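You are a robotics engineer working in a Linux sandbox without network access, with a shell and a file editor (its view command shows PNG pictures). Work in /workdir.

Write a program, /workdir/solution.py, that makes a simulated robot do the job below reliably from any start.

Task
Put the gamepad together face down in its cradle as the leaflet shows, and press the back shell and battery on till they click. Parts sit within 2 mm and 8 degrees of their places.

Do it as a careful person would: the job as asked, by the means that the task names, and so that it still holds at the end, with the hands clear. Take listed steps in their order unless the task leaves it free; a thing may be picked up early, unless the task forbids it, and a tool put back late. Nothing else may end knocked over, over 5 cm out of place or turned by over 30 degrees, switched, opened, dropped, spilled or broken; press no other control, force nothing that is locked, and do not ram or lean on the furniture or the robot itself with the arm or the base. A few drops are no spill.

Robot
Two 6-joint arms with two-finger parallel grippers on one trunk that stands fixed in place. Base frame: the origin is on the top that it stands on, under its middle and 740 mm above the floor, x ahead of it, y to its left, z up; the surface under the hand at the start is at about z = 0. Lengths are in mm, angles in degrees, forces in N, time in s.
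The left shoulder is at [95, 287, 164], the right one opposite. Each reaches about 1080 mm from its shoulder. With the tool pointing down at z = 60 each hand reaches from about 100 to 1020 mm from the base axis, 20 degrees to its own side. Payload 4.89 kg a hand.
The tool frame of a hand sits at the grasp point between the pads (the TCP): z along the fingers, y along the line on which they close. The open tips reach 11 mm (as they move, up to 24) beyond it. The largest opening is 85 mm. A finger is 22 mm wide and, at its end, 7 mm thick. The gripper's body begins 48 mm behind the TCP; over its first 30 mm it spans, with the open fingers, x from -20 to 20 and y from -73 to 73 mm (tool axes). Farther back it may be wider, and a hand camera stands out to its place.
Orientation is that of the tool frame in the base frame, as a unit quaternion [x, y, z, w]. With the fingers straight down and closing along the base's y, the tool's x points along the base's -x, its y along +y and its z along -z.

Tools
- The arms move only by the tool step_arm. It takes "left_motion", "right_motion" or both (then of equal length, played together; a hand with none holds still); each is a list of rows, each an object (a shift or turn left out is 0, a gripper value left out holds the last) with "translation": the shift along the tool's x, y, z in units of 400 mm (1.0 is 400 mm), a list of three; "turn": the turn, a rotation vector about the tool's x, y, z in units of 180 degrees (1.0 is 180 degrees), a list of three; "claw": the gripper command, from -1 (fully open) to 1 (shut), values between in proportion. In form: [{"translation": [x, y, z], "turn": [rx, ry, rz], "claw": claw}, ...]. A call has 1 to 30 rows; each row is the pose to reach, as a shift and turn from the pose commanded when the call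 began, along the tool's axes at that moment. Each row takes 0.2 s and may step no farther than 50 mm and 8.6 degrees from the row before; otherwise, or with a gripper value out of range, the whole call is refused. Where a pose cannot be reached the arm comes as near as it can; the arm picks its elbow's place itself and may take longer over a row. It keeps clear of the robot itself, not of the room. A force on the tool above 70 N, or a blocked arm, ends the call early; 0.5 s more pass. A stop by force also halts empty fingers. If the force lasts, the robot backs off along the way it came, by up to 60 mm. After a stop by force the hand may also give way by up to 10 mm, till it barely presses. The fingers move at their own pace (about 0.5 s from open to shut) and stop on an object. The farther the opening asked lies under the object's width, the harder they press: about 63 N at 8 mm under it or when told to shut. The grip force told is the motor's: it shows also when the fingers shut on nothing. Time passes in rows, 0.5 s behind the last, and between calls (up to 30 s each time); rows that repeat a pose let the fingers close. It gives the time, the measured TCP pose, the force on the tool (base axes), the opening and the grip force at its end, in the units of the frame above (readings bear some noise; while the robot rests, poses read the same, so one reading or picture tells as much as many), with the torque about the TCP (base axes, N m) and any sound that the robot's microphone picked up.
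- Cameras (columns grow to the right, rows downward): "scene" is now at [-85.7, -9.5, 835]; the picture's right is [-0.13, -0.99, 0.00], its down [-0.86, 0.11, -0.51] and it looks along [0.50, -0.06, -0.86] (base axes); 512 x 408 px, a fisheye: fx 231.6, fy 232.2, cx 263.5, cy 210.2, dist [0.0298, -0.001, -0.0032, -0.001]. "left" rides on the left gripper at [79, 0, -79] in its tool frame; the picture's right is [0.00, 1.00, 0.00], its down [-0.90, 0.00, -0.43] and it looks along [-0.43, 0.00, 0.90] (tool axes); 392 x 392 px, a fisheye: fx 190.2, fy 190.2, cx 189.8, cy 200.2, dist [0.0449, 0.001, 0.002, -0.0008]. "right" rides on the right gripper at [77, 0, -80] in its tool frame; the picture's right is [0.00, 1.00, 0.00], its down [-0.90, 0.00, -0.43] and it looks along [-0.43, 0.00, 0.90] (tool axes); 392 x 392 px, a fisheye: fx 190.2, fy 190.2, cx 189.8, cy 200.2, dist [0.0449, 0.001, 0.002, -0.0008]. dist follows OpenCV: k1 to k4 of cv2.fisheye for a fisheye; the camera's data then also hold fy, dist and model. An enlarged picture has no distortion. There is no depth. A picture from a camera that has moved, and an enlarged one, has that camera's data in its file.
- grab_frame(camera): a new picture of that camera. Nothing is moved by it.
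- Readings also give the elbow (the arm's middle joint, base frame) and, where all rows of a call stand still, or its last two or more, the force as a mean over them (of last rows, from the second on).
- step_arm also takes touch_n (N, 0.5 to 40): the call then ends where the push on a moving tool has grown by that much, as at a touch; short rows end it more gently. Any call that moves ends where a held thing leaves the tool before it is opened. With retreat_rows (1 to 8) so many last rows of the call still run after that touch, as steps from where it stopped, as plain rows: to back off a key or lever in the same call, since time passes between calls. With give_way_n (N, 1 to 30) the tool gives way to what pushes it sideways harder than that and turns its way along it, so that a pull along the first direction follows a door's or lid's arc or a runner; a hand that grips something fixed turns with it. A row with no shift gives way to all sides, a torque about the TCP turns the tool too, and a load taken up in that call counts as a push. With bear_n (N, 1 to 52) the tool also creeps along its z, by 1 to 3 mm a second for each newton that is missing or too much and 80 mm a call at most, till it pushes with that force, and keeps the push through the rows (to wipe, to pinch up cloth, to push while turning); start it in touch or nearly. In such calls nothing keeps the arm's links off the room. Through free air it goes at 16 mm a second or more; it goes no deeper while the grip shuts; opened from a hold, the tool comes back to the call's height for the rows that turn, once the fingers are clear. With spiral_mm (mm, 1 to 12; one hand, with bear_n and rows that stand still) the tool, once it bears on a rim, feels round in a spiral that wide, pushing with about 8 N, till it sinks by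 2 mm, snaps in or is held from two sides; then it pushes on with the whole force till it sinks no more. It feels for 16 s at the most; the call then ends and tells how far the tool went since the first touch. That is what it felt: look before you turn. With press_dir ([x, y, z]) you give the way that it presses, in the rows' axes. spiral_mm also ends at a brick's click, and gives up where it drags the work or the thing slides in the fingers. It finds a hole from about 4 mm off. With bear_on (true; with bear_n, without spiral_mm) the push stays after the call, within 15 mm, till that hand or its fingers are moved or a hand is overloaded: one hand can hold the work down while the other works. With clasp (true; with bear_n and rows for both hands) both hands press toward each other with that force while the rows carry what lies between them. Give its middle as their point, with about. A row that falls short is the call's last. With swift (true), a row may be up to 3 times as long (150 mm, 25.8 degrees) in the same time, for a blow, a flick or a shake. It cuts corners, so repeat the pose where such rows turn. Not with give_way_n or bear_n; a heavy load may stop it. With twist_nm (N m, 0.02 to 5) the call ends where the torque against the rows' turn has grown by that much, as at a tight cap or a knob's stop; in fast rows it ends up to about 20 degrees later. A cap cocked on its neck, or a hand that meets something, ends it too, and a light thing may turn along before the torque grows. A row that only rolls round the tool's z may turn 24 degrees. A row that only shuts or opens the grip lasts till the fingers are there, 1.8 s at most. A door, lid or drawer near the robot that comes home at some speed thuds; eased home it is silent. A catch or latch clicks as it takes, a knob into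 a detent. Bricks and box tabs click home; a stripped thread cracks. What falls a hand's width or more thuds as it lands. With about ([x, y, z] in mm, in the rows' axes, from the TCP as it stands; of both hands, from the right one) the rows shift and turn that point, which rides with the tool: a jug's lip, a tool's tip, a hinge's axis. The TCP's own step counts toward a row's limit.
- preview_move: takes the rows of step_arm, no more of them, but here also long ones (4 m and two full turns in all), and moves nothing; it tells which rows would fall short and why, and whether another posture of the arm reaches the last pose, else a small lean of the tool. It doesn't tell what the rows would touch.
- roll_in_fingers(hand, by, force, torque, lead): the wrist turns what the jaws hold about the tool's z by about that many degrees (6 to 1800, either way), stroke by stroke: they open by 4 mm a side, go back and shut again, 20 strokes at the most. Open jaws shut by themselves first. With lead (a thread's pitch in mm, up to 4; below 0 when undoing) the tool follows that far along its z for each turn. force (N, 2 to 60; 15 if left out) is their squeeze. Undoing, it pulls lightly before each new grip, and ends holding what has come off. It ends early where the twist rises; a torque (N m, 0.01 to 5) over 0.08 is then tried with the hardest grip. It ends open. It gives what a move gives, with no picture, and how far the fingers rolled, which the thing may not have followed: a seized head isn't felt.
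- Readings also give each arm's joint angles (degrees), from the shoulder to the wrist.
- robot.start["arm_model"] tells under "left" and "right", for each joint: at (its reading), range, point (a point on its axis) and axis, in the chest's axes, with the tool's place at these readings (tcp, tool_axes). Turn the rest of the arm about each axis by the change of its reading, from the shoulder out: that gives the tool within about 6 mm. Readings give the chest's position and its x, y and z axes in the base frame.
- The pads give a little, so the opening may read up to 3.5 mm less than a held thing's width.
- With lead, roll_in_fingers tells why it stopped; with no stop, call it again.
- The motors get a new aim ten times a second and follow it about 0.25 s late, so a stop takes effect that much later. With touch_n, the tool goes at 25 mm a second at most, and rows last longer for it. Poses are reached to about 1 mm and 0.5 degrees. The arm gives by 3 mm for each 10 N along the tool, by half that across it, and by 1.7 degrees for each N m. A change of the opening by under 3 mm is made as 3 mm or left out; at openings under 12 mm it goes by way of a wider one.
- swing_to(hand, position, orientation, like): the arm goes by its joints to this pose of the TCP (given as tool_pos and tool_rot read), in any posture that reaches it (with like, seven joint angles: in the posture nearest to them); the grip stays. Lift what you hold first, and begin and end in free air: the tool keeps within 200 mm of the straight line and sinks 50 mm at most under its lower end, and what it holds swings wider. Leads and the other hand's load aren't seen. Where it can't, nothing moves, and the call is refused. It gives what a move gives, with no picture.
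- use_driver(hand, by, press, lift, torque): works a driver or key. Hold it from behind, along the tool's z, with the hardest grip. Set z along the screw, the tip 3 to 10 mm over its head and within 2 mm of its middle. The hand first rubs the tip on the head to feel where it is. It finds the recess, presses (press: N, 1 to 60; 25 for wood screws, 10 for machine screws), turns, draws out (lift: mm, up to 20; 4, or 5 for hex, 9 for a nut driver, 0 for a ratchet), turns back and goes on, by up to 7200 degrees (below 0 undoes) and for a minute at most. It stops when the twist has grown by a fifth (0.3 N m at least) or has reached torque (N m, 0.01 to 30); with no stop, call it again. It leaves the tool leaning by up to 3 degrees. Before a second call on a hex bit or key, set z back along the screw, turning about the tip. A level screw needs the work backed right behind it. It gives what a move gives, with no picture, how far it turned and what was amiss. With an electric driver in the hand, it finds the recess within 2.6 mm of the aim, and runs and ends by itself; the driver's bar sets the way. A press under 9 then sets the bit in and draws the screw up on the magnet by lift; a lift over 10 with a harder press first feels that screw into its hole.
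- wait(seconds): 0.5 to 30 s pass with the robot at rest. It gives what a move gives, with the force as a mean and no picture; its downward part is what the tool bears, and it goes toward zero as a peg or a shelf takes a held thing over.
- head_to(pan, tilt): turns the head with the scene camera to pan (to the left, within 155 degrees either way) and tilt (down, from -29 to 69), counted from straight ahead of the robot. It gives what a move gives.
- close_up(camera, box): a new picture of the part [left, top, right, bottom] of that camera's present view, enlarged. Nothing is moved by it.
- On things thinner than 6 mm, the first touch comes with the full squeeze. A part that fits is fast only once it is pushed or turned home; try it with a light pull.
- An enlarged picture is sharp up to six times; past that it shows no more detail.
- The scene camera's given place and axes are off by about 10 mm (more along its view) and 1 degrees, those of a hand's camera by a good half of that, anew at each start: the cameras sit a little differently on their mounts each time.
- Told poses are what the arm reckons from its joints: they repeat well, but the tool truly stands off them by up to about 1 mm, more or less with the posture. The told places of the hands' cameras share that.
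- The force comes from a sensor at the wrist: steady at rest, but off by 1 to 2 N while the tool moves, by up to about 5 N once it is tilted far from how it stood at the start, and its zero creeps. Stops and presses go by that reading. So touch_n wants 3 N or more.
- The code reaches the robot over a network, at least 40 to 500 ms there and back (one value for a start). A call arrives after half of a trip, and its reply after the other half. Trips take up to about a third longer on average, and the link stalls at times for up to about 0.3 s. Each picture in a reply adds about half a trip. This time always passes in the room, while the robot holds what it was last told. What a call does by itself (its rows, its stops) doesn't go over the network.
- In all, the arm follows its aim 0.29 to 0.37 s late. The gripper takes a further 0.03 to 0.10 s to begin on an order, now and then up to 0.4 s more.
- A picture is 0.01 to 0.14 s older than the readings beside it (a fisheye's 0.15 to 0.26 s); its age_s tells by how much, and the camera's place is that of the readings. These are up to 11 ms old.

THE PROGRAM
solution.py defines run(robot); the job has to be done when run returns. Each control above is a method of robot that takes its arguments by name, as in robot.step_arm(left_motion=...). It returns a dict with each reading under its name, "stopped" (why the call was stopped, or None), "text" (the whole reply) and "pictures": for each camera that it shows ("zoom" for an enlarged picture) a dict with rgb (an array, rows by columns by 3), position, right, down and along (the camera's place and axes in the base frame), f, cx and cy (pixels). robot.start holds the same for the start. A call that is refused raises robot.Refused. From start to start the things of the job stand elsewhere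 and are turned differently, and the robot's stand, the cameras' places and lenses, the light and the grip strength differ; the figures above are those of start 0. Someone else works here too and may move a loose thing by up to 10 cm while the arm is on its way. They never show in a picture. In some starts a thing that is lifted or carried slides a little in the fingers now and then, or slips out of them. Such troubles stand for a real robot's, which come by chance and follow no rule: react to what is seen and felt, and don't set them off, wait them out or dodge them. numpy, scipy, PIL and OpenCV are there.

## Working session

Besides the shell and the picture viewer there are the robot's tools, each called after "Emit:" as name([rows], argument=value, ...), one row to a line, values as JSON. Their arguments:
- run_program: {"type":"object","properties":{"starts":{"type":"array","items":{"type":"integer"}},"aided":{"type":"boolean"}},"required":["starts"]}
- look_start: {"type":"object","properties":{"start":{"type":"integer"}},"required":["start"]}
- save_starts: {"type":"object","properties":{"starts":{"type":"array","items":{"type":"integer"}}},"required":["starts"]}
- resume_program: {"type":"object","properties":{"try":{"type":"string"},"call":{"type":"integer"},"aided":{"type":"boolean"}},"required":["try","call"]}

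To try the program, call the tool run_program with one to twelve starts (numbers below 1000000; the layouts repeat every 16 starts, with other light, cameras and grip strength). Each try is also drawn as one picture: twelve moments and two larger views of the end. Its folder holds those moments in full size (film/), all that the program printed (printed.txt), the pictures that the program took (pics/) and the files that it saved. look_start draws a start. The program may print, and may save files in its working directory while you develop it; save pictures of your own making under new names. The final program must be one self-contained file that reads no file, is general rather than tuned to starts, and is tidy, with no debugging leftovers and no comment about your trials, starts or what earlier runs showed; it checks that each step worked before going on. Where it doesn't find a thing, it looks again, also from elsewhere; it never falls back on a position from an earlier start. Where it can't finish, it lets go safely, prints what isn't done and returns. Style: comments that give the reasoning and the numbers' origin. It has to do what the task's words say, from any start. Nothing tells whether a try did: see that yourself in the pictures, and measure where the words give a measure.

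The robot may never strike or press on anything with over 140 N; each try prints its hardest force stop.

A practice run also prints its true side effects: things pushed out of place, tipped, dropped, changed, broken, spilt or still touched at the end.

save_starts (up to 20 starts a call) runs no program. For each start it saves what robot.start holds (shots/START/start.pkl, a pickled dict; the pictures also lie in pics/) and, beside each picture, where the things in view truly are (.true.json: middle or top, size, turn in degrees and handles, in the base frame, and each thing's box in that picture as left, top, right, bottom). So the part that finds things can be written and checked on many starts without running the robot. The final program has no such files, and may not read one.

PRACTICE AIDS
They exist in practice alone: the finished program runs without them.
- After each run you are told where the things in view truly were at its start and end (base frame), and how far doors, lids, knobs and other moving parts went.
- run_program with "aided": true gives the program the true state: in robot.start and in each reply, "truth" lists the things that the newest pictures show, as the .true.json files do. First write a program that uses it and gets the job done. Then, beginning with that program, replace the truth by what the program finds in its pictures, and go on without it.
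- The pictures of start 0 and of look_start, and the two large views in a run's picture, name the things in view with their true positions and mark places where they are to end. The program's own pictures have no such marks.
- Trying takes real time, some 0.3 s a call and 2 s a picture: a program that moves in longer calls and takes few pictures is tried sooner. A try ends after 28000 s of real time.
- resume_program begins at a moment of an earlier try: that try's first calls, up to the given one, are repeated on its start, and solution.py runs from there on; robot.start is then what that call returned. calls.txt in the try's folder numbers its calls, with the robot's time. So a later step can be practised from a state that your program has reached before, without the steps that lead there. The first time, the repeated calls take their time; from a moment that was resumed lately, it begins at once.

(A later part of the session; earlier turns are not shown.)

View /workdir/v/a.png

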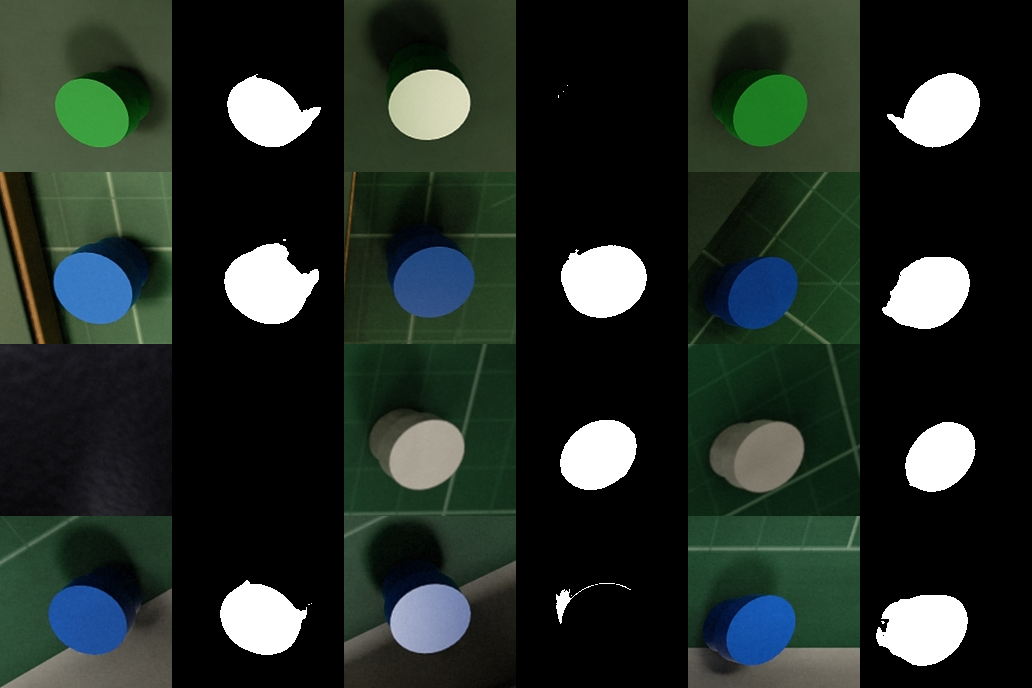

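```bash
cd /workdir && ls && wc -l src/* && cat src/a_geometry.py
```

```text
C6.pkl
C7.pkl
__pycache__
build.sh
cal0.py
cal2.npy
dev.py
lib0.py
m1.py
mk.sh
o1.txt
o2.txt
pics
runs
shots
solution.py
src
start0
t1.py
t2.py
t3.py
t4.py
t5.py
t6.py
t_collect.py
t_look.py
t_reach.py
v
vis0.py
  214 src/a_geometry.py
  163 src/b_parts.py
  311 src/c_vision.py
  305 src/d_arm.py
   70 src/e_bench.py
 1063 total
import cv2
import numpy as np
from scipy.optimize import least_squares
from scipy.spatial.transform import Rotation

# ---------------------------------------------------------------------------
# Geometry. Lengths are in mm, angles in degrees, poses are 4x4 matrices.
# ---------------------------------------------------------------------------

X, Y, Z = np.eye(3)


def unit(v):
    v = np.asarray(v, float)
    return v / (np.linalg.norm(v, axis=-1, keepdims=True) + 1e-12)


def rot(axis, degrees=None):
    """Rotation about an axis, or by a rotation vector in degrees."""
    vector = np.asarray(axis, float) if degrees is None else unit(axis) * degrees
    return cv2.Rodrigues(np.radians(vector))[0]


def rotvec(R):
    return np.degrees(Rotation.from_matrix(R).as_rotvec())


def pose(p=(0, 0, 0), R=None):
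    T = np.eye(4)
    T[:3, 3] = p
    if R is not None:
        T[:3, :3] = R
    return T


def inv(T):
    return pose(-T[:3, :3].T @ T[:3, 3], T[:3, :3].T)


def apply(T, points):
    return np.asarray(points, float) @ T[:3, :3].T + T[:3, 3]


def shifted(T, by):
    return pose(T[:3, 3] + by, T[:3, :3])


def flat(x, y, z, yaw=0.0):
    return pose((x, y, z), rot(Z, yaw))


def heading(v):
    return np.degrees(np.arctan2(v[1], v[0]))


def bearing(azimuth, tilt):
    """The direction that is tilted so far from straight up, toward that azimuth."""
    return rot(Z, azimuth) @ rot(Y, tilt) @ Z


def angle_between(a, b):
    return np.degrees(np.arccos(np.clip(unit(a) @ unit(b), -1, 1)))


def tilt_of(T):
    return angle_between(T[:3, 2], Z)


def wrap(degrees, period=360.0):
    return (degrees + period / 2) % period - period / 2


def turn_onto(a, b):
    """The least rotation that takes direction a to direction b."""
    axis = np.cross(a, b)
    if np.linalg.norm(axis) < 1e-9:
        axis = np.cross(a, X if abs(unit(a)[0]) < 0.9 else Y)
    return rot(axis, angle_between(a, b))


def levelled(T):
    return pose(T[:3, 3], turn_onto(T[:3, 2], Z) @ T[:3, :3])


def arc(cx, cy, r, start, end):
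    a = np.radians(np.linspace(start, end, max(2, int(abs(end - start) / 10) + 1)))
    return np.stack([cx + r * np.cos(a), cy + r * np.sin(a)], 1)


def circle(cx, cy, r):
    return arc(cx, cy, r, 0, 360)[:-1]


def rectangle(x0, x1, y0, y1, r=0.0):
    if not r:
        return np.array([[x1, y1], [x0, y1], [x0, y0], [x1, y0]], float)
    return np.vstack([arc(x1 - r, y1 - r, r, 0, 90), arc(x0 + r, y1 - r, r, 90, 180),
                      arc(x0 + r, y0 + r, r, 180, 270), arc(x1 - r, y0 + r, r, 270, 360)])


def cross(cx, cy, length, width):
    a, b = length / 2, width / 2
    arm = np.array([[a, -b], [a, b], [b, b]])
    return np.vstack([arm @ rot(Z, 90 * k)[:2, :2].T for k in range(4)]) + [cx, cy]


def mirrored(half):
    """The whole outline from its half at y > 0, both running counter-clockwise."""
    return np.vstack([half, half[::-1] * [1, -1]])


class Solid:
    """A part's shape as a stack of prisms (outline, z0, z1, holes), with points along its edges.

    Each edge point has a tangent and the normals of the two faces that meet there. From these
    and a voxel copy of the shape follows which of the points a camera sees.
    """

    def __init__(self, prisms, spacing=1.0, voxel=0.25, fillet=0.0):
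        self.prisms = [(np.asarray(p[0], float), p[1], p[2], p[3] if len(p) > 3 else []) for p in prisms]
        self.corners = np.vstack([np.c_[outline, np.full(len(outline), z)]
                                  for outline, z0, z1, _ in self.prisms for z in (z0, z1)])
        self.low, self.high = self.corners.min(0), self.corners.max(0)
        self.middle = (self.low + self.high) / 2
        self.radius = np.linalg.norm(self.corners - self.middle, axis=1).max()
        self.voxel, self.fillet = voxel, fillet
        self._fill_voxels()
        edges = []
        for outline, z0, z1, holes in self.prisms:
            for contour in [outline] + [np.asarray(h, float)[::-1] for h in holes]:
                edges += self._edges_of(contour, z0, z1, spacing)
        self.group = np.concatenate([np.full(len(e[0]), k) for k, e in enumerate(edges)])
        self.points, self.tangents, self.face_a, self.face_b, self.smooth = map(np.concatenate, zip(*edges))
        self.outside = self.points + 1.6 * voxel * unit(self.face_a + self.face_b)
        # Where two prisms meet flush or in a hollow corner, there is no edge to be seen.
        aside = 1.3 * voxel * (self.face_a - self.face_b) * ~self.smooth[:, None]
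        exposed = ~(self.contains(self.outside) | self.contains(self.points + aside)
                    & aside.any(1) | self.contains(self.points - aside) & aside.any(1))
        for name in ('group', 'points', 'tangents', 'face_a', 'face_b', 'smooth', 'outside'):
            setattr(self, name, getattr(self, name)[exposed])

    def _fill_voxels(self):
        self.origin = self.low - 2 * self.voxel
        size = np.ceil((self.high - self.origin) / self.voxel).astype(int) + 3
        self.filled = np.zeros(size, bool)
        heights = self.origin[2] + self.voxel * np.arange(size[2])
        for outline, z0, z1, holes in self.prisms:
            layer = np.zeros(size[:2], np.uint8)
            for value, contour in [(1, outline)] + [(0, h) for h in holes]:
                cells = (np.asarray(contour) - self.origin[:2]) / self.voxel
                cv2.fillPoly(layer, [np.round(cells[:, ::-1] * 16).astype(np.int32)], value, shift=4)
            self.filled[:, :, (heights >= z0) & (heights <= z1)] |= layer[:, :, None] > 0

    @staticmethod
    def _edges_of(contour, z0, z1, spacing):
        sides = np.roll(contour, -1, 0) - contour
        lengths = np.linalg.norm(sides, axis=1)
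        contour, sides, lengths = (a[lengths > 1e-6] for a in (contour, sides, lengths))
        tangents = np.c_[unit(sides), np.zeros(len(sides))]
        normals = np.cross(tangents, Z)
        ends = np.cumsum(lengths)
        count = max(8, int(ends[-1] / spacing))
        along = (np.arange(count) + 0.5) * ends[-1] / count
        k = np.searchsorted(ends, along)
        xy = contour[k] + sides[k] * (1 - (ends[k] - along) / lengths[k])[:, None]
        edges = [(np.c_[xy, np.full(count, z)], tangents[k], normals[k], np.tile(up * Z, (count, 1)),
                  np.zeros(count, bool)) for z, up in ((z1, 1), (z0, -1))]
        # Upright edges: corners, and on round walls the lines that can become the outline.
        rungs = max(1, int((z1 - z0) / spacing))
        heights = z0 + (np.arange(rungs) + 0.5) * (z1 - z0) / rungs
        before = np.roll(normals, 1, 0)
        k = np.repeat(np.arange(len(contour)), rungs)
        smooth = (normals * before).sum(1) > np.cos(np.radians(35))
        edges.append((np.c_[contour[k], np.tile(heights, len(contour))], np.tile(Z, (len(k), 1)),
                      normals[k], before[k], smooth[k]))
        return edges

    def contains(self, points):
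        cells = np.round((points - self.origin) / self.voxel).astype(np.int32)
        np.clip(cells, 0, np.array(self.filled.shape) - 1, out=cells)
        return self.filled[cells[..., 0], cells[..., 1], cells[..., 2]]

    def hides(self, points, eye):
        """Whether this solid lies between each point and the eye (both in its own frame)."""
        rays = unit(eye - points)
        with np.errstate(divide='ignore', invalid='ignore'):
            a, b = (self.low - points) / rays, (self.high - points) / rays
        near = np.maximum(np.nanmax(np.minimum(a, b), axis=1), 0)
        far = np.nanmin(np.maximum(a, b), axis=1)
        through = np.nonzero(far > near)[0]
        hidden = np.zeros(len(points), bool)
        if len(through):
            steps = near[through, None] + np.linspace(0, 1, 32) * (far - near)[through, None]
            hidden[through] = self.contains(points[through, None] + steps[..., None] * rays[through, None]).any(1)
        return hidden

    def seen_from(self, eye):
        """Indices of the edge points seen from the eye, and which of them lie on an outline."""
        rays = eye - self.points
        front_a, front_b = (rays * self.face_a).sum(1) > 0, (rays * self.face_b).sum(1) > 0
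        outline = front_a != front_b
        k = np.nonzero(outline | (front_a & ~self.smooth))[0]
        k = k[~self.hides(self.outside[k], eye)]
        return k, outline[k]

    def rounded(self, k, outline, eye):
        """Where these edge points appear from the eye, given that the edges are rounded."""
        if not self.fillet:
            return self.points[k]
        corner = self.face_a[k] + self.face_b[k]
        grazed = unit(np.cross(self.tangents[k], eye - self.points[k]))
        grazed *= np.sign((grazed * corner).sum(1, keepdims=True))
        shift = np.where(outline[:, None], grazed, unit(corner)) - corner
        return self.points[k] + self.fillet * shift * ~self.smooth[k, None]
```

```bash
cd /workdir && cat src/b_parts.py
```

```text
def tip_depth(opening):
    """How far the finger tips reach beyond the TCP: they swing on links 57 mm long."""
    return np.sqrt(57.15 ** 2 - (opening / 2 - 5.3) ** 2) - 32.3


def hand_boxes(opening):
    """Boxes (low, high corner in tool axes) round the pads, the links behind them and the body."""
    tip, half = tip_depth(opening), opening / 2
    boxes = [(np.array([-20, -73, -200]), np.array([20, 73, -46]))]
    for low, high in (((-11.6, half - 0.4, tip - 39), (11.6, half + 8, tip + 0.6)),
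                      ((-8, half + 7, tip - 39), (8, half + 16, tip - 5)),
                      ((-19, min(half + 2, 12), -60), (19, half + 30, tip - 33))):
        boxes += [(np.array(low), np.array(high)),
                  (np.array([low[0], -high[1], low[2]]), np.array([high[0], -low[1], high[2]]))]
    return boxes


def shell_outline(grow=0.0):
    """Both shells' outline: x runs toward the shoulder keys, y to the left as it lies in the cradle."""
    return mirrored(np.vstack([arc(25, 62, 14 + grow, 0, 90), arc(-3, 62, 14 + grow, 90, 110),
                               arc(-15, 52, 24 + grow, 78, 248), arc(-26.9, 20.6, 9.9 - grow, 68, 0)]))


def face_shell():
    holes = [circle(6 + dx, 48 + dy, 6) for dx, dy in ((12.5, 0), (-12.5, 0), (0, 12.5), (0, -12.5))]
    home = [circle(18, 0, 6), rectangle(-5.6, -0.4, 3.7, 14.3), rectangle(-5.6, -0.4, -14.3, -3.7)]
    plus = [cross(6, -48, 24.6, 8.6)]
    wall = np.vstack([[[39, 54.5]], shell_outline(), [[39, -54.5], [37, -54.5]], shell_outline(-2)[::-1], [[37, 54.5]]])
    prisms = [(shell_outline(), 0, 2.5, holes + home + plus), (wall, 2.5, 10.2), (rectangle(37, 39, -25, 25), 2.5, 10.2),
              (circle(6, 48, 21), 2.5, 5.4, holes), (rectangle(-12, 28, -19, 19), 2.5, 5.4, home),
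              (circle(6, -48, 17), 2.5, 5.4, plus),
              (rectangle(35.2, 36.7, -5, 5), 2.5, 14), (rectangle(-14.7, -13.2, -5, 5), 2.5, 14)]
    for s in (1, -1):
        prisms += [(circle(-26.3, 52.8 * s, 9.2), 2.5, 8, [circle(-26.3, 52.8 * s, 8)]),
                   (circle(18, 15 * s, 3.5), 5, 15), (circle(18, 15 * s, 1.7), 15, 20),
                   (rectangle(29, 30.6, 40 * s - 10, 40 * s + 10), 2.5, 8),
                   (rectangle(7, 17, 73 * s - 0.75, 73 * s + 0.75), 2.5, 14)]
        prisms += [(circle(6 + dx, 48 * s + dy, 1.6), 2.5, 14.5) for dx in (14.2, -14.2) for dy in (14.2, -14.2)]
    return Solid(prisms, 1.5, 0.4)


def cradle():
    pocket = shell_outline(0.5)
    pocket = pocket[(pocket[:, 1] > 28)]
    cheek = np.vstack([[[39.5, 58], [48, 58]], arc(40, 78, 8, 0, 90), arc(-40, 78, 8, 90, 180), [[-48, 28]], pocket[::-1]])
    return Solid([(rectangle(-51.8, 51.8, -89.8, 89.8), 0, 7.6), (rectangle(-48, 48, -86, 86, 8), 7.6, 13, [shell_outline(-4)]),
                  (cheek, 13, 19), ((cheek * [1, -1])[::-1], 13, 19)], 1.5, 0.5)


def back_shell():
    return Solid([(shell_outline(), 0, 14), (rectangle(-7, 31, -31, 31, 1.5), 14, 18, [rectangle(-4.5, 28.5, -28.5, 28.5)])],
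                 1.5, 0.4)


def circuit_board():
    return Solid([(rectangle(-20, 20, -66, 66, 6), 0, 1.6, [circle(10, 15, 2.25), circle(10, -15, 2.25)]),
                  (rectangle(-2.5, 10.5, -45, -27), 1.6, 4), (rectangle(-13.5, -2.5, -5.5, 5.5), 1.6, 2.8),
                  (rectangle(-17.5, -12.5, 45.5, 54.5), 1.6, 5), (rectangle(-17.5, -12.5, -54.5, -45.5), 1.6, 5)], 1.0, 0.3)


def contact_pad():
    quarter = np.vstack([arc(0, 0, 21, -37, 37), arc(14.2, 14.2, 2.75, -30, -240)])
    outline = np.vstack([quarter @ rot(Z, 90 * k)[:2, :2].T for k in range(4)])
    domes = [(circle(dx, dy, r), z0, z1) for dx, dy in ((12.5, 0), (-12.5, 0), (0, 12.5), (0, -12.5))
             for r, z0, z1 in ((5, 2.5, 4.3), (2.8, 4.3, 4.5))]
    return Solid([(outline, 0, 2.5)] + domes, 1.0, 0.25)


def battery():
    return Solid([(rectangle(-16, 16, -28, 28), 0, 13.4)], 1.0, 0.4, fillet=1.2)


def button():
    return Solid([(circle(0, 0, 4.7), 0, 0.9), (circle(0, 0, 5.8), 0.9, 8), (circle(0, 0, 7.03), 8, 13)], 0.8)


def motor():
    return Solid([(circle(0, 0, 6.4), 0, 1), (circle(0, 0, 7.53), 1, 13), (circle(0, 0, 6.02), 13, 18)], 0.8)


def cross_key():
    return Solid([(cross(0, 0, 23.5, 7.3), 0, 8), (circle(0, 0, 14.5), 8, 11.5), (circle(0, 0, 2.5), 11.5, 12.8)], 0.8)


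def menu_strip():
    return Solid([(rectangle(-2, 2, 4.1, 13.9), 0, 7.9), (rectangle(-2, 2, -13.9, -4.1), 0, 7.9),
                  (rectangle(-6, 6, -15.95, 15.95), 7.9, 12)], 0.8, fillet=0.5)


def shoulder_key():
    return Solid([(rectangle(-5.75, -0.65, -17.9, 17.9), 0, 9.9), (rectangle(-0.65, 5.75, -14, 14), 0, 9.9)], 0.8, fillet=0.8)


class Pinch:
    """Two opposite faces to grip: the frame's y runs between them, and they span x and z in that frame."""

    def __init__(self, width, x, z, frame=np.eye(4), offsets=(0, -4, 4), cost=0.0):
        self.width, self.frame, self.offsets, self.cost = width, frame, offsets, cost
        self.patch = np.array([[a, 0, b] for a in np.linspace(*x, 7) for b in np.linspace(*z, 7)])


class Kind:
    """What a part looks like, how it can lie and how it can be gripped.

    colours: ranges of hue, saturation and value (against the table's white).
    spins: in how many turns about its z it is the same; rolls: the turns about its y in which it rests.
    drop: how far over its seat it may be let go, with its pegs or walls already guiding it.
    """

    def __init__(self, name, solid, colours, spins, rolls, pinches, drop, squeeze=2.5, flips=False):
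        self.name, self.solid, self.colours, self.spins, self.rolls = name, solid, colours, spins, rolls
        self.pinches, self.drop, self.squeeze = pinches, drop, squeeze
        self.small = solid.radius < 25
        self.symmetries = [flat(0, 0, 0, 360 * k / spins) for k in range(spins)]
        if flips:
            self.symmetries.append(pose((0, 0, solid.high[2]), rot(X, 180)))

    def attitudes(self, leaning=False):
        """Rotations in which it may lie: its rests on a flat top, or those leaning on something."""
        step = 15 if self.small else 5
        if not leaning:
            return [rot(Z, yaw) @ rot(Y, roll) for roll in self.rolls
                    for yaw in np.arange(0, 360 if roll % 180 else 360 / self.spins, step)]
        leans = [rot(bearing(azimuth, 90), 22 if self.small else 9) for azimuth in range(0, 360, 60)]
        return [lean @ R for lean in leans for R in self.attitudes()]

    def nearest(self, T, like):
        """Of the poses that look the same as T, the one that is turned most like the given one."""
        if self.spins == ROUND:
            return pose(T[:3, 3], turn_onto(like[:3, 2], T[:3, 2]) @ like[:3, :3])
        return max((T @ S for S in self.symmetries), key=lambda U: np.trace(U[:3, :3].T @ like[:3, :3]))

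    def upright(self, T):
        return min((T @ S for S in self.symmetries[:1] + self.symmetries[self.spins:]), key=tilt_of)


ROUND = 24
ACROSS = flat(0, 0, 0, 90)
PALE, DARK = (0, 360, 0, 0.2, 0.55, 9), (0, 360, 0, 0.25, 0, 0.6)
BUTTON = button()
BUTTONS = {colour: Kind(colour + ' button', BUTTON, [ranges], ROUND, (0, 80, 180), [Pinch(14, (0, 0), (8, 13))], 6.2, 2.0)
           for colour, ranges in (('white', PALE), ('green', (112, 136, 0.5, 1, 0.25, 9)), ('orange', (12, 35, 0.5, 1, 0.3, 9)),
                                  ('blue', (205, 240, 0.45, 1, 0.2, 9)), ('pink', (300, 355, 0.12, 0.65, 0.35, 9)))}
STRIP = Kind('menu strip', menu_strip(), [(0, 360, 0, 0.22, 0.08, 0.8)], 2, (0, 62, 180),
             [Pinch(32, (-5.5, 5.5), (8.2, 11.8)), Pinch(12, (-10, 10), (8.2, 11.8), ACROSS, (0,), 2.0)], 5.5)
CROSS = Kind('cross key', cross_key(), [DARK], 4, (0, 70, 174),
             [Pinch(29, (0, 0), (8, 11.5), flat(0, 0, 0, turn), (0, -3, 3), abs(turn) / 30) for turn in range(-30, 46, 15)], 5.5)
MOTOR = Kind('motor', motor(), [(30, 62, 0.45, 1, 0.12, 9), (0, 360, 0, 0.2, 0, 9)], ROUND, (0, 90, 180),
             [Pinch(15, (0, 0), (1, 13))], 2.5)
KEY = Kind('shoulder key', shoulder_key(), [(348, 12, 0.35, 1, 0.12, 9)], 1, (0, 90, 270),
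           [Pinch(36, (-5.3, -1.1), (0.4, 9.6), offsets=(0, -2, 2, -5, 5)),
            Pinch(11.5, (-10, 10), (0.4, 9.6), ACROSS, (0,), 1.0),
            Pinch(10, (-5, 5), (-10, 10), pose((0, 0, 5), rot(X, 90)), (0,), 3.0)], 2.5, flips=True)
PAD = Kind('contact pad', contact_pad(), [(0, 360, 0, 0.2, 0.45, 9)], 4, (0, 180),
           [Pinch(42, (0, 0), (0, 2.5), flat(0, 0, 0, turn), (0, -3, 3, -6, 6), abs(turn) / 30) for turn in range(-20, 21, 10)], 3.0, 2.0)
CIRCUIT = Kind('circuit board', circuit_board(), [(255, 295, 0.35, 1, 0.15, 9)], 1, (0,),
               [Pinch(40, (-3, 3), (0, 1.6), ACROSS, (0, -17, 17, -20, 20))], 2.5)
FACE = Kind('face shell', face_shell(), [PALE], 1, (0,), [Pinch(56, (-3, 3), (0, 10), flat(11, 0, 0, 90), (0,))], 1.0, 5.0)
BACK = Kind('back shell', back_shell(), [PALE], 1, (0,), [Pinch(56, (-3, 3), (0, 14), flat(11, 0, 0, 90), (0,))], 0.0, 5.0)
BATTERY = Kind('battery', battery(), [DARK], 2, (0, 90),
               [Pinch(32, (-5, 5), (1, 12.6), ACROSS, (0,)), Pinch(56, (-5, 5), (1, 12.6), offsets=(0,), cost=2.0)], 0.0, 5.0)
```

```bash
cd /workdir && cat src/c_vision.py
```

```text
# ---------------------------------------------------------------------------
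# Pictures, and fitting a shape's edges to them
# ---------------------------------------------------------------------------

class Picture:
    """A picture with its camera's pose (x right, y down, z along the view)."""

    def __init__(self, data, camera):
        self.rgb = np.ascontiguousarray(data['rgb'])
        self.camera = camera
        self.f = np.array([data['f'], data.get('fy', data['f'])], float)
        self.centre = np.array([data['cx'], data['cy']], float)
        self.dist = np.asarray(data['dist'], float) if data.get('model') == 'fisheye' else None
        self.tool, self.opening = None, None
        self.white = np.full(3, 200.0)
        self._smooth, self._edge_maps, self._hsv = None, {}, None

    @property
    def eye(self):
        return self.camera[:3, 3]

    @property
    def smooth(self):
        if self._smooth is None:
            # The square root lifts dark edges, as on the black parts, without much lifting the grain.
            self._smooth = cv2.GaussianBlur(20 * np.sqrt(self.rgb.astype(np.float32) + 12), (0, 0), 0.8)
        return self._smooth

    def coloured(self, colours):
        """Which pixels lie in one of these ranges of hue, saturation and value."""
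        if self._hsv is None:
            balanced = cv2.GaussianBlur(self.rgb, (0, 0), 0.7) / self.white
            self._hsv = np.moveaxis(cv2.cvtColor(balanced.astype(np.float32), cv2.COLOR_RGB2HSV), -1, 0)
        h, s, v = self._hsv
        mask = np.zeros(h.shape, bool)
        for h0, h1, s0, s1, v0, v1 in colours:
            # In the dark, grain alone gives some saturation.
            mask |= ((h - h0) % 360 <= ((h1 - h0) % 360 or 360)) & (s >= s0) & (s * v <= s1 * v + 0.015) & (v >= v0) & (v <= v1)
        return mask

    def silhouette(self, solid, T):
        mask = np.zeros(self.rgb.shape[:2], np.uint8)
        for outline, z0, z1, _ in solid.prisms:
            for z in np.linspace(z0, z1, int(z1 - z0) + 2):
                pixels = self.project(apply(T, np.c_[outline, np.full(len(outline), z)]))
                cv2.fillPoly(mask, [np.round(np.clip(pixels, -2000, 2000) * 8).astype(np.int32)], 1, shift=3)
        return mask

    def edge_maps(self, shrink):
        """Edge strength for eight directions, in the picture shrunk by that factor, spread by a pixel or two."""
        if shrink not in self._edge_maps:
            small = cv2.resize(self.smooth, None, fx=1 / shrink, fy=1 / shrink, interpolation=cv2.INTER_AREA)
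            dx, dy = (cv2.Sobel(small, cv2.CV_32F, *order, scale=0.25) for order in ((1, 0), (0, 1)))
            xx, yy, xy = (dx * dx).sum(2), (dy * dy).sum(2), (dx * dy).sum(2)
            step, normal = np.sqrt(xx + yy), 0.5 * np.arctan2(2 * xy, xx - yy)
            across = np.stack([np.cos(normal), np.sin(normal)], -1)
            grid = np.stack(np.meshgrid(np.arange(step.shape[1]), np.arange(step.shape[0])), -1)
            ridge = (step >= sample(step, grid + across)) & (step >= sample(step, grid - across))
            strength = ridge * np.maximum(step - EDGE_FLOOR / 2, 0) / (step + 3 * EDGE_FLOOR)
            maps = [cv2.dilate((strength * np.cos(normal - k * np.pi / 8) ** 8).astype(np.float32), np.ones((3, 3)))
                    for k in range(8)]
            self._edge_maps[shrink] = np.array([np.pad(cv2.GaussianBlur(m, (0, 0), 0.8), 1) for m in maps])
        return self._edge_maps[shrink]

    def project(self, points):
        d = (np.asarray(points, float) - self.eye) @ self.camera[:3, :3]
        if self.dist is None:
            return self.centre + self.f * d[..., :2] / np.maximum(d[..., 2:], 1e-3)
        r = np.linalg.norm(d[..., :2], axis=-1, keepdims=True) + 1e-9
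        theta = np.arctan2(r, d[..., 2:])
        bent = theta * np.polyval(np.r_[self.dist[::-1], 1], theta ** 2)
        return self.centre + self.f * d[..., :2] * bent / r

    def px_per_mm(self, point):
        return self.f[0] / max((point - self.eye) @ self.camera[:3, 2], 1.0)

    def inside(self, pixels, margin=2.0):
        height, width = self.rgb.shape[:2]
        return ((pixels >= margin) & (pixels <= np.array([width, height]) - 1 - margin)).all(-1)

    def behind_hand(self, points):
        """Whether the hand that carries the camera hides these points."""
        if self.tool is None:
            return np.zeros(np.shape(points)[:-1], bool)
        to_tool = inv(self.tool)
        eye = apply(to_tool, self.eye)
        rays = apply(to_tool, points) - eye
        rays[rays == 0] = 1e-9
        hidden = np.zeros(rays.shape[:-1], bool)
        for low, high in hand_boxes(self.opening):
            a, b = (low - eye) / rays, (high - eye) / rays
            enter, leave = np.minimum(a, b).max(-1), np.maximum(a, b).min(-1)
            hidden |= (enter < leave) & (enter < 1) & (leave > 0)
        return hidden


def sample(image, pixels):
    pixels = np.asarray(pixels, np.float32)
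    return cv2.remap(image, pixels[..., 0], pixels[..., 1], cv2.INTER_LINEAR, borderMode=cv2.BORDER_REPLICATE)


class Edges:
    """The edge points of a solid that one picture shows, and the picture's edges next to them."""

    def __init__(self, picture, solid, T, others=(), keep=None):
        self.picture = picture
        eye = apply(inv(T), picture.eye)
        k, outline = solid.seen_from(eye)
        world = apply(T, solid.points[k])
        shown = picture.inside(picture.project(world), 3) & ~picture.behind_hand(apply(T, solid.outside[k]))
        for other, place in others:
            shown &= ~other.hides(apply(inv(place) @ T, solid.outside[k]), apply(inv(place), picture.eye))
        if keep is not None:
            shown &= keep[k]
        self.index, self.outline = k[shown], outline[shown]
        self.points, self.tangents = solid.rounded(self.index, self.outline, eye), solid.tangents[self.index]
        self.scale = picture.px_per_mm(apply(T, solid.middle))

    def __len__(self):
        return len(self.points)

    def in_picture(self, T):
        """The points' pixels, and the edges' unit tangents and normals there."""
        pixels = self.picture.project(apply(T, self.points))
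        along = unit(self.picture.project(apply(T, self.points + 0.3 * self.tangents)) - pixels)
        return pixels, along, along[:, ::-1] * [1, -1]

    def match(self, T, reach):
        """Finds for each point the picture's edge within reach (mm): strong and near ones win."""
        pixels, along, self.normals = self.in_picture(T)
        span = max(reach * self.scale, 2.0)
        offsets = np.arange(-np.ceil(span) - 2, np.ceil(span) + 3)
        line = pixels[:, None] + offsets[None, :, None] * self.normals[:, None]
        a, b, c = (sample(self.picture.smooth, line + s * along[:, None]) for s in (-1.5, 0, 1.5))
        profile = (a + b + c) / 3
        step = np.linalg.norm(profile[:, 2:] - profile[:, :-2], axis=2)
        # An edge that crosses ours, like a line of the mat, also changes along it.
        crossing = np.linalg.norm(c - a, axis=2)[:, 1:-1] / 1.5
        left, mid, right = step[:, :-2], step[:, 1:-1], step[:, 2:]
        peak = (mid >= left) & (mid > right) & (mid > 1.5 * crossing[:, 1:-1]) & (mid > EDGE_FLOOR)
        strength = mid / (mid + 4 * EDGE_FLOOR)
        best = (peak * strength * np.exp(-(offsets[2:-2] / span) ** 2)).argmax(1)
        row = np.arange(len(best))
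        left, mid, right = left[row, best], mid[row, best], right[row, best]
        fine = np.clip(0.5 * (left - right) / np.minimum(left - 2 * mid + right, -1e-6), -0.5, 0.5)
        self.found = pixels + (offsets[2:-2][best] + fine)[:, None] * self.normals
        self.weights = (peak * strength)[row, best] * np.where(self.outline, 1.0, 0.5)

    def misses(self, T):
        """How far (mm) each point lies off the edge that was found for it."""
        return ((self.picture.project(apply(T, self.points)) - self.found) * self.normals).sum(1) / self.scale


EDGE_FLOOR = 5.0          # colour step over two pixels that stands clear of the cameras' grain
FREE = np.eye(6)          # ways a pose may change in a fit: shifts, then turns, in base axes
LYING = FREE[:, [0, 1, 5]]
UPRIGHT = FREE[:, [0, 1, 2, 5]]


def nudged(T, pivot, change):
    R = rot(change[3:])
    return pose(pivot + change[:3] + R @ (T[:3, 3] - pivot), R @ T[:3, :3])


def robust_step(residuals, jacobian, weights, reach, hold=0.02, so_far=0.0):
    """A Gauss-Newton step that ignores points far off the rest (Cauchy weights), and is held back toward zero."""
    step = np.zeros(jacobian.shape[1])
    for _ in range(4):
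        w = weights / (1 + ((residuals + jacobian @ step) / (0.3 * reach)) ** 2)
        weighted = jacobian.T * w
        step = -np.linalg.solve(weighted @ jacobian + hold * np.eye(len(step)), weighted @ residuals + hold * so_far)
    return step


class Fit:
    """A fitted pose, and how well the pictures bear it out (0 to 1)."""

    def __init__(self, T, support, count):
        self.T, self.support, self.count = T, support, count


def fit_pose(pictures, solid, T, ways=FREE, reaches=(2.5, 1.5, 1.0, 0.6, 0.4), others=(), likely=False):
    """Moves the solid from pose T until its edges lie on the pictures' edges.

    With likely, each way's length tells how far T is likely to be off in that way.
    """
    seen_at, so_far = None, np.zeros(ways.shape[1])
    for reach in reaches:
        if seen_at is None or np.abs(apply(T, solid.corners) - apply(seen_at, solid.corners)).max() > 0.7:
            views = [v for v in (Edges(p, solid, T, others) for p in pictures) if len(v) >= 5]
            seen_at = T
        if not views:
            return Fit(T, 0.0, 0)
        if not ways.shape[1]:
            break
        for view in views:
            view.match(T, reach)
        pivot = apply(T, solid.middle)
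        here, *moved = (np.concatenate([v.misses(nudged(T, pivot, 0.01 * way)) for v in views])
                        for way in [np.zeros(6)] + list(ways.T))
        jacobian = (np.array(moved) - here).T / 0.01
        weights = np.concatenate([v.weights for v in views])
        # Neighbouring points err together: all of them tell as much as one measurement to 0.03 mm.
        step = robust_step(here, jacobian, weights, reach, *((weights.sum() * 0.03 ** 2 + 1e-6, so_far) if likely else ()))
        so_far = so_far + step
        T = nudged(T, pivot, ways @ step)
    support, total = 0.0, 0.0
    for view in views:
        view.match(T, 0.5)
        tolerance = max(0.3, 1.0 / view.scale)
        support += (view.weights * np.exp(-(view.misses(T) / tolerance) ** 2)).sum()
        total += np.where(view.outline, 1.0, 0.5).sum()
    return Fit(T, support / total, total)


def grid_of(reach, step, heights=(0.0,)):
    """Shifts on a level grid within a circle, at each of the heights."""
    line = np.arange(-np.floor(reach / step), np.floor(reach / step) + 1) * step
    return np.array([[x, y, z] for z in heights for x in line for y in line if np.hypot(x, y) <= reach + 1e-6])


def search_pose(pictures, solid, guesses, shifts, blur, others=()):
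    """Tries each guess at each shift, letting edges lie about blur (mm) off. Gives the poses, best first."""
    found = []
    for T in guesses:
        score, total = np.zeros(len(shifts)), 1e-6
        for picture in pictures:
            edges = Edges(picture, solid, T, others)
            if len(edges) < 5:
                continue
            stride = len(edges) // 70 + 1
            normals = edges.in_picture(T)[2][::stride]
            direction = np.round(np.arctan2(normals[:, 1], normals[:, 0]) * 8 / np.pi).astype(int) % 8
            shrink = max(1.0, round(blur * edges.scale) / 2)
            maps = picture.edge_maps(shrink)
            pixels = picture.project(apply(T, edges.points[::stride]) + shifts[:, None])
            cells = np.clip((pixels + 0.5) / shrink + 1, 0, np.array(maps.shape[:0:-1]) - 1).astype(int)
            weights = np.where(edges.outline[::stride], 1.0, 0.5) * stride
            score += maps[direction, cells[..., 1], cells[..., 0]] @ weights
            total += weights.sum()
        found.append(Fit(shifted(T, shifts[score.argmax()]), score.max() / total, total))
    return sorted(found, key=lambda fit: -fit.support)


def from_above(picture, low, high, z, cell):
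    """The picture laid onto the level z, with rows along x and columns along y, and where it shows that level."""
    x, y = np.meshgrid(np.arange(low[0], high[0], cell), np.arange(low[1], high[1], cell), indexing='ij')
    points = np.stack([x, y, np.broadcast_to(z, x.shape)], -1)
    pixels = picture.project(points)
    ahead = (points - picture.eye) @ picture.camera[:3, 2] > 0
    return sample(picture.rgb, pixels), picture.inside(pixels) & ahead & ~picture.behind_hand(points)


def fit_camera(pictures, solid, T, correction, reaches=(1.5, 1.0, 0.6, 0.4, 0.3)):
    """Finds how a hand camera truly sits on its mount, and with it the pose of the upright solid that it shows."""
    def changed(step):
        mount = correction @ pose(step[:3], rot(step[3:6]))
        for picture in pictures:
            picture.camera = picture.told @ mount
        return mount, nudged(T, T[:3, 3], UPRIGHT @ step[6:])

    def misses(step):
        place = changed(step)[1]
        return np.concatenate([view.misses(place) for view in views])

    for reach in reaches:
        changed(np.zeros(10))
        views = [Edges(picture, solid, T) for picture in pictures]
        for view in views:
            view.match(T, reach)
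        here = misses(np.zeros(10))
        jacobian = np.array([misses(0.01 * way) - here for way in np.eye(10)]).T / 0.01
        correction, T = changed(robust_step(here, jacobian, np.concatenate([v.weights for v in views]), reach))
    return correction, T


def colour_match(pictures, kind, T):
    """How much of the part's silhouette has its colour, and how much of a band round it."""
    shares = []
    for picture in pictures:
        silhouette, coloured = picture.silhouette(kind.solid, T), picture.coloured(kind.colours)
        mm = picture.px_per_mm(apply(T, kind.solid.middle))
        away = cv2.distanceTransform(1 - silhouette, cv2.DIST_L2, 3)
        band = (away > 0.5 * mm + 1) & (away < 3 * mm + 1)
        if silhouette.any() and band.any():
            shares.append([coloured[silhouette > 0].mean(), coloured[band].mean()])
    return np.mean(shares, 0) if shares else np.zeros(2)


def judged(pictures, kind, fit):
    fit.inside, around = colour_match(pictures, kind, fit.T)
    fit.score = fit.support + 0.4 * (fit.inside - around)
    return fit


def lying_at(solid, R, x, y):
    """The pose with that rotation whose middle is over x, y and whose lowest corner is at z = 0."""
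    middle = R @ solid.middle
    return pose((x - middle[0], y - middle[1], -(solid.corners @ R[2]).min()), R)


def recognise(pictures, kind, spot, reach, levels, others=(), leaning=False):
    """The best pose for a part of this kind that lies near the spot on one of these levels."""
    blur = 1.7 if kind.small else 3.0
    guesses = [lying_at(kind.solid, R, *spot[:2]) for R in kind.attitudes(leaning)]
    rough = search_pose(pictures, kind.solid, guesses, grid_of(reach, blur, levels), blur, others)
    reaches = (2.0, 1.4, 1.0, 0.6, 0.4) if kind.small else (4.0, 3.0, 2.0, 1.4, 1.0, 0.6, 0.4)
    fits = [fit_pose(pictures, kind.solid, fit.T, FREE, reaches, others) for fit in rough[:8 if kind.small else 4]]
    return max((judged(pictures, kind, fit) for fit in fits), key=lambda fit: fit.score)
```

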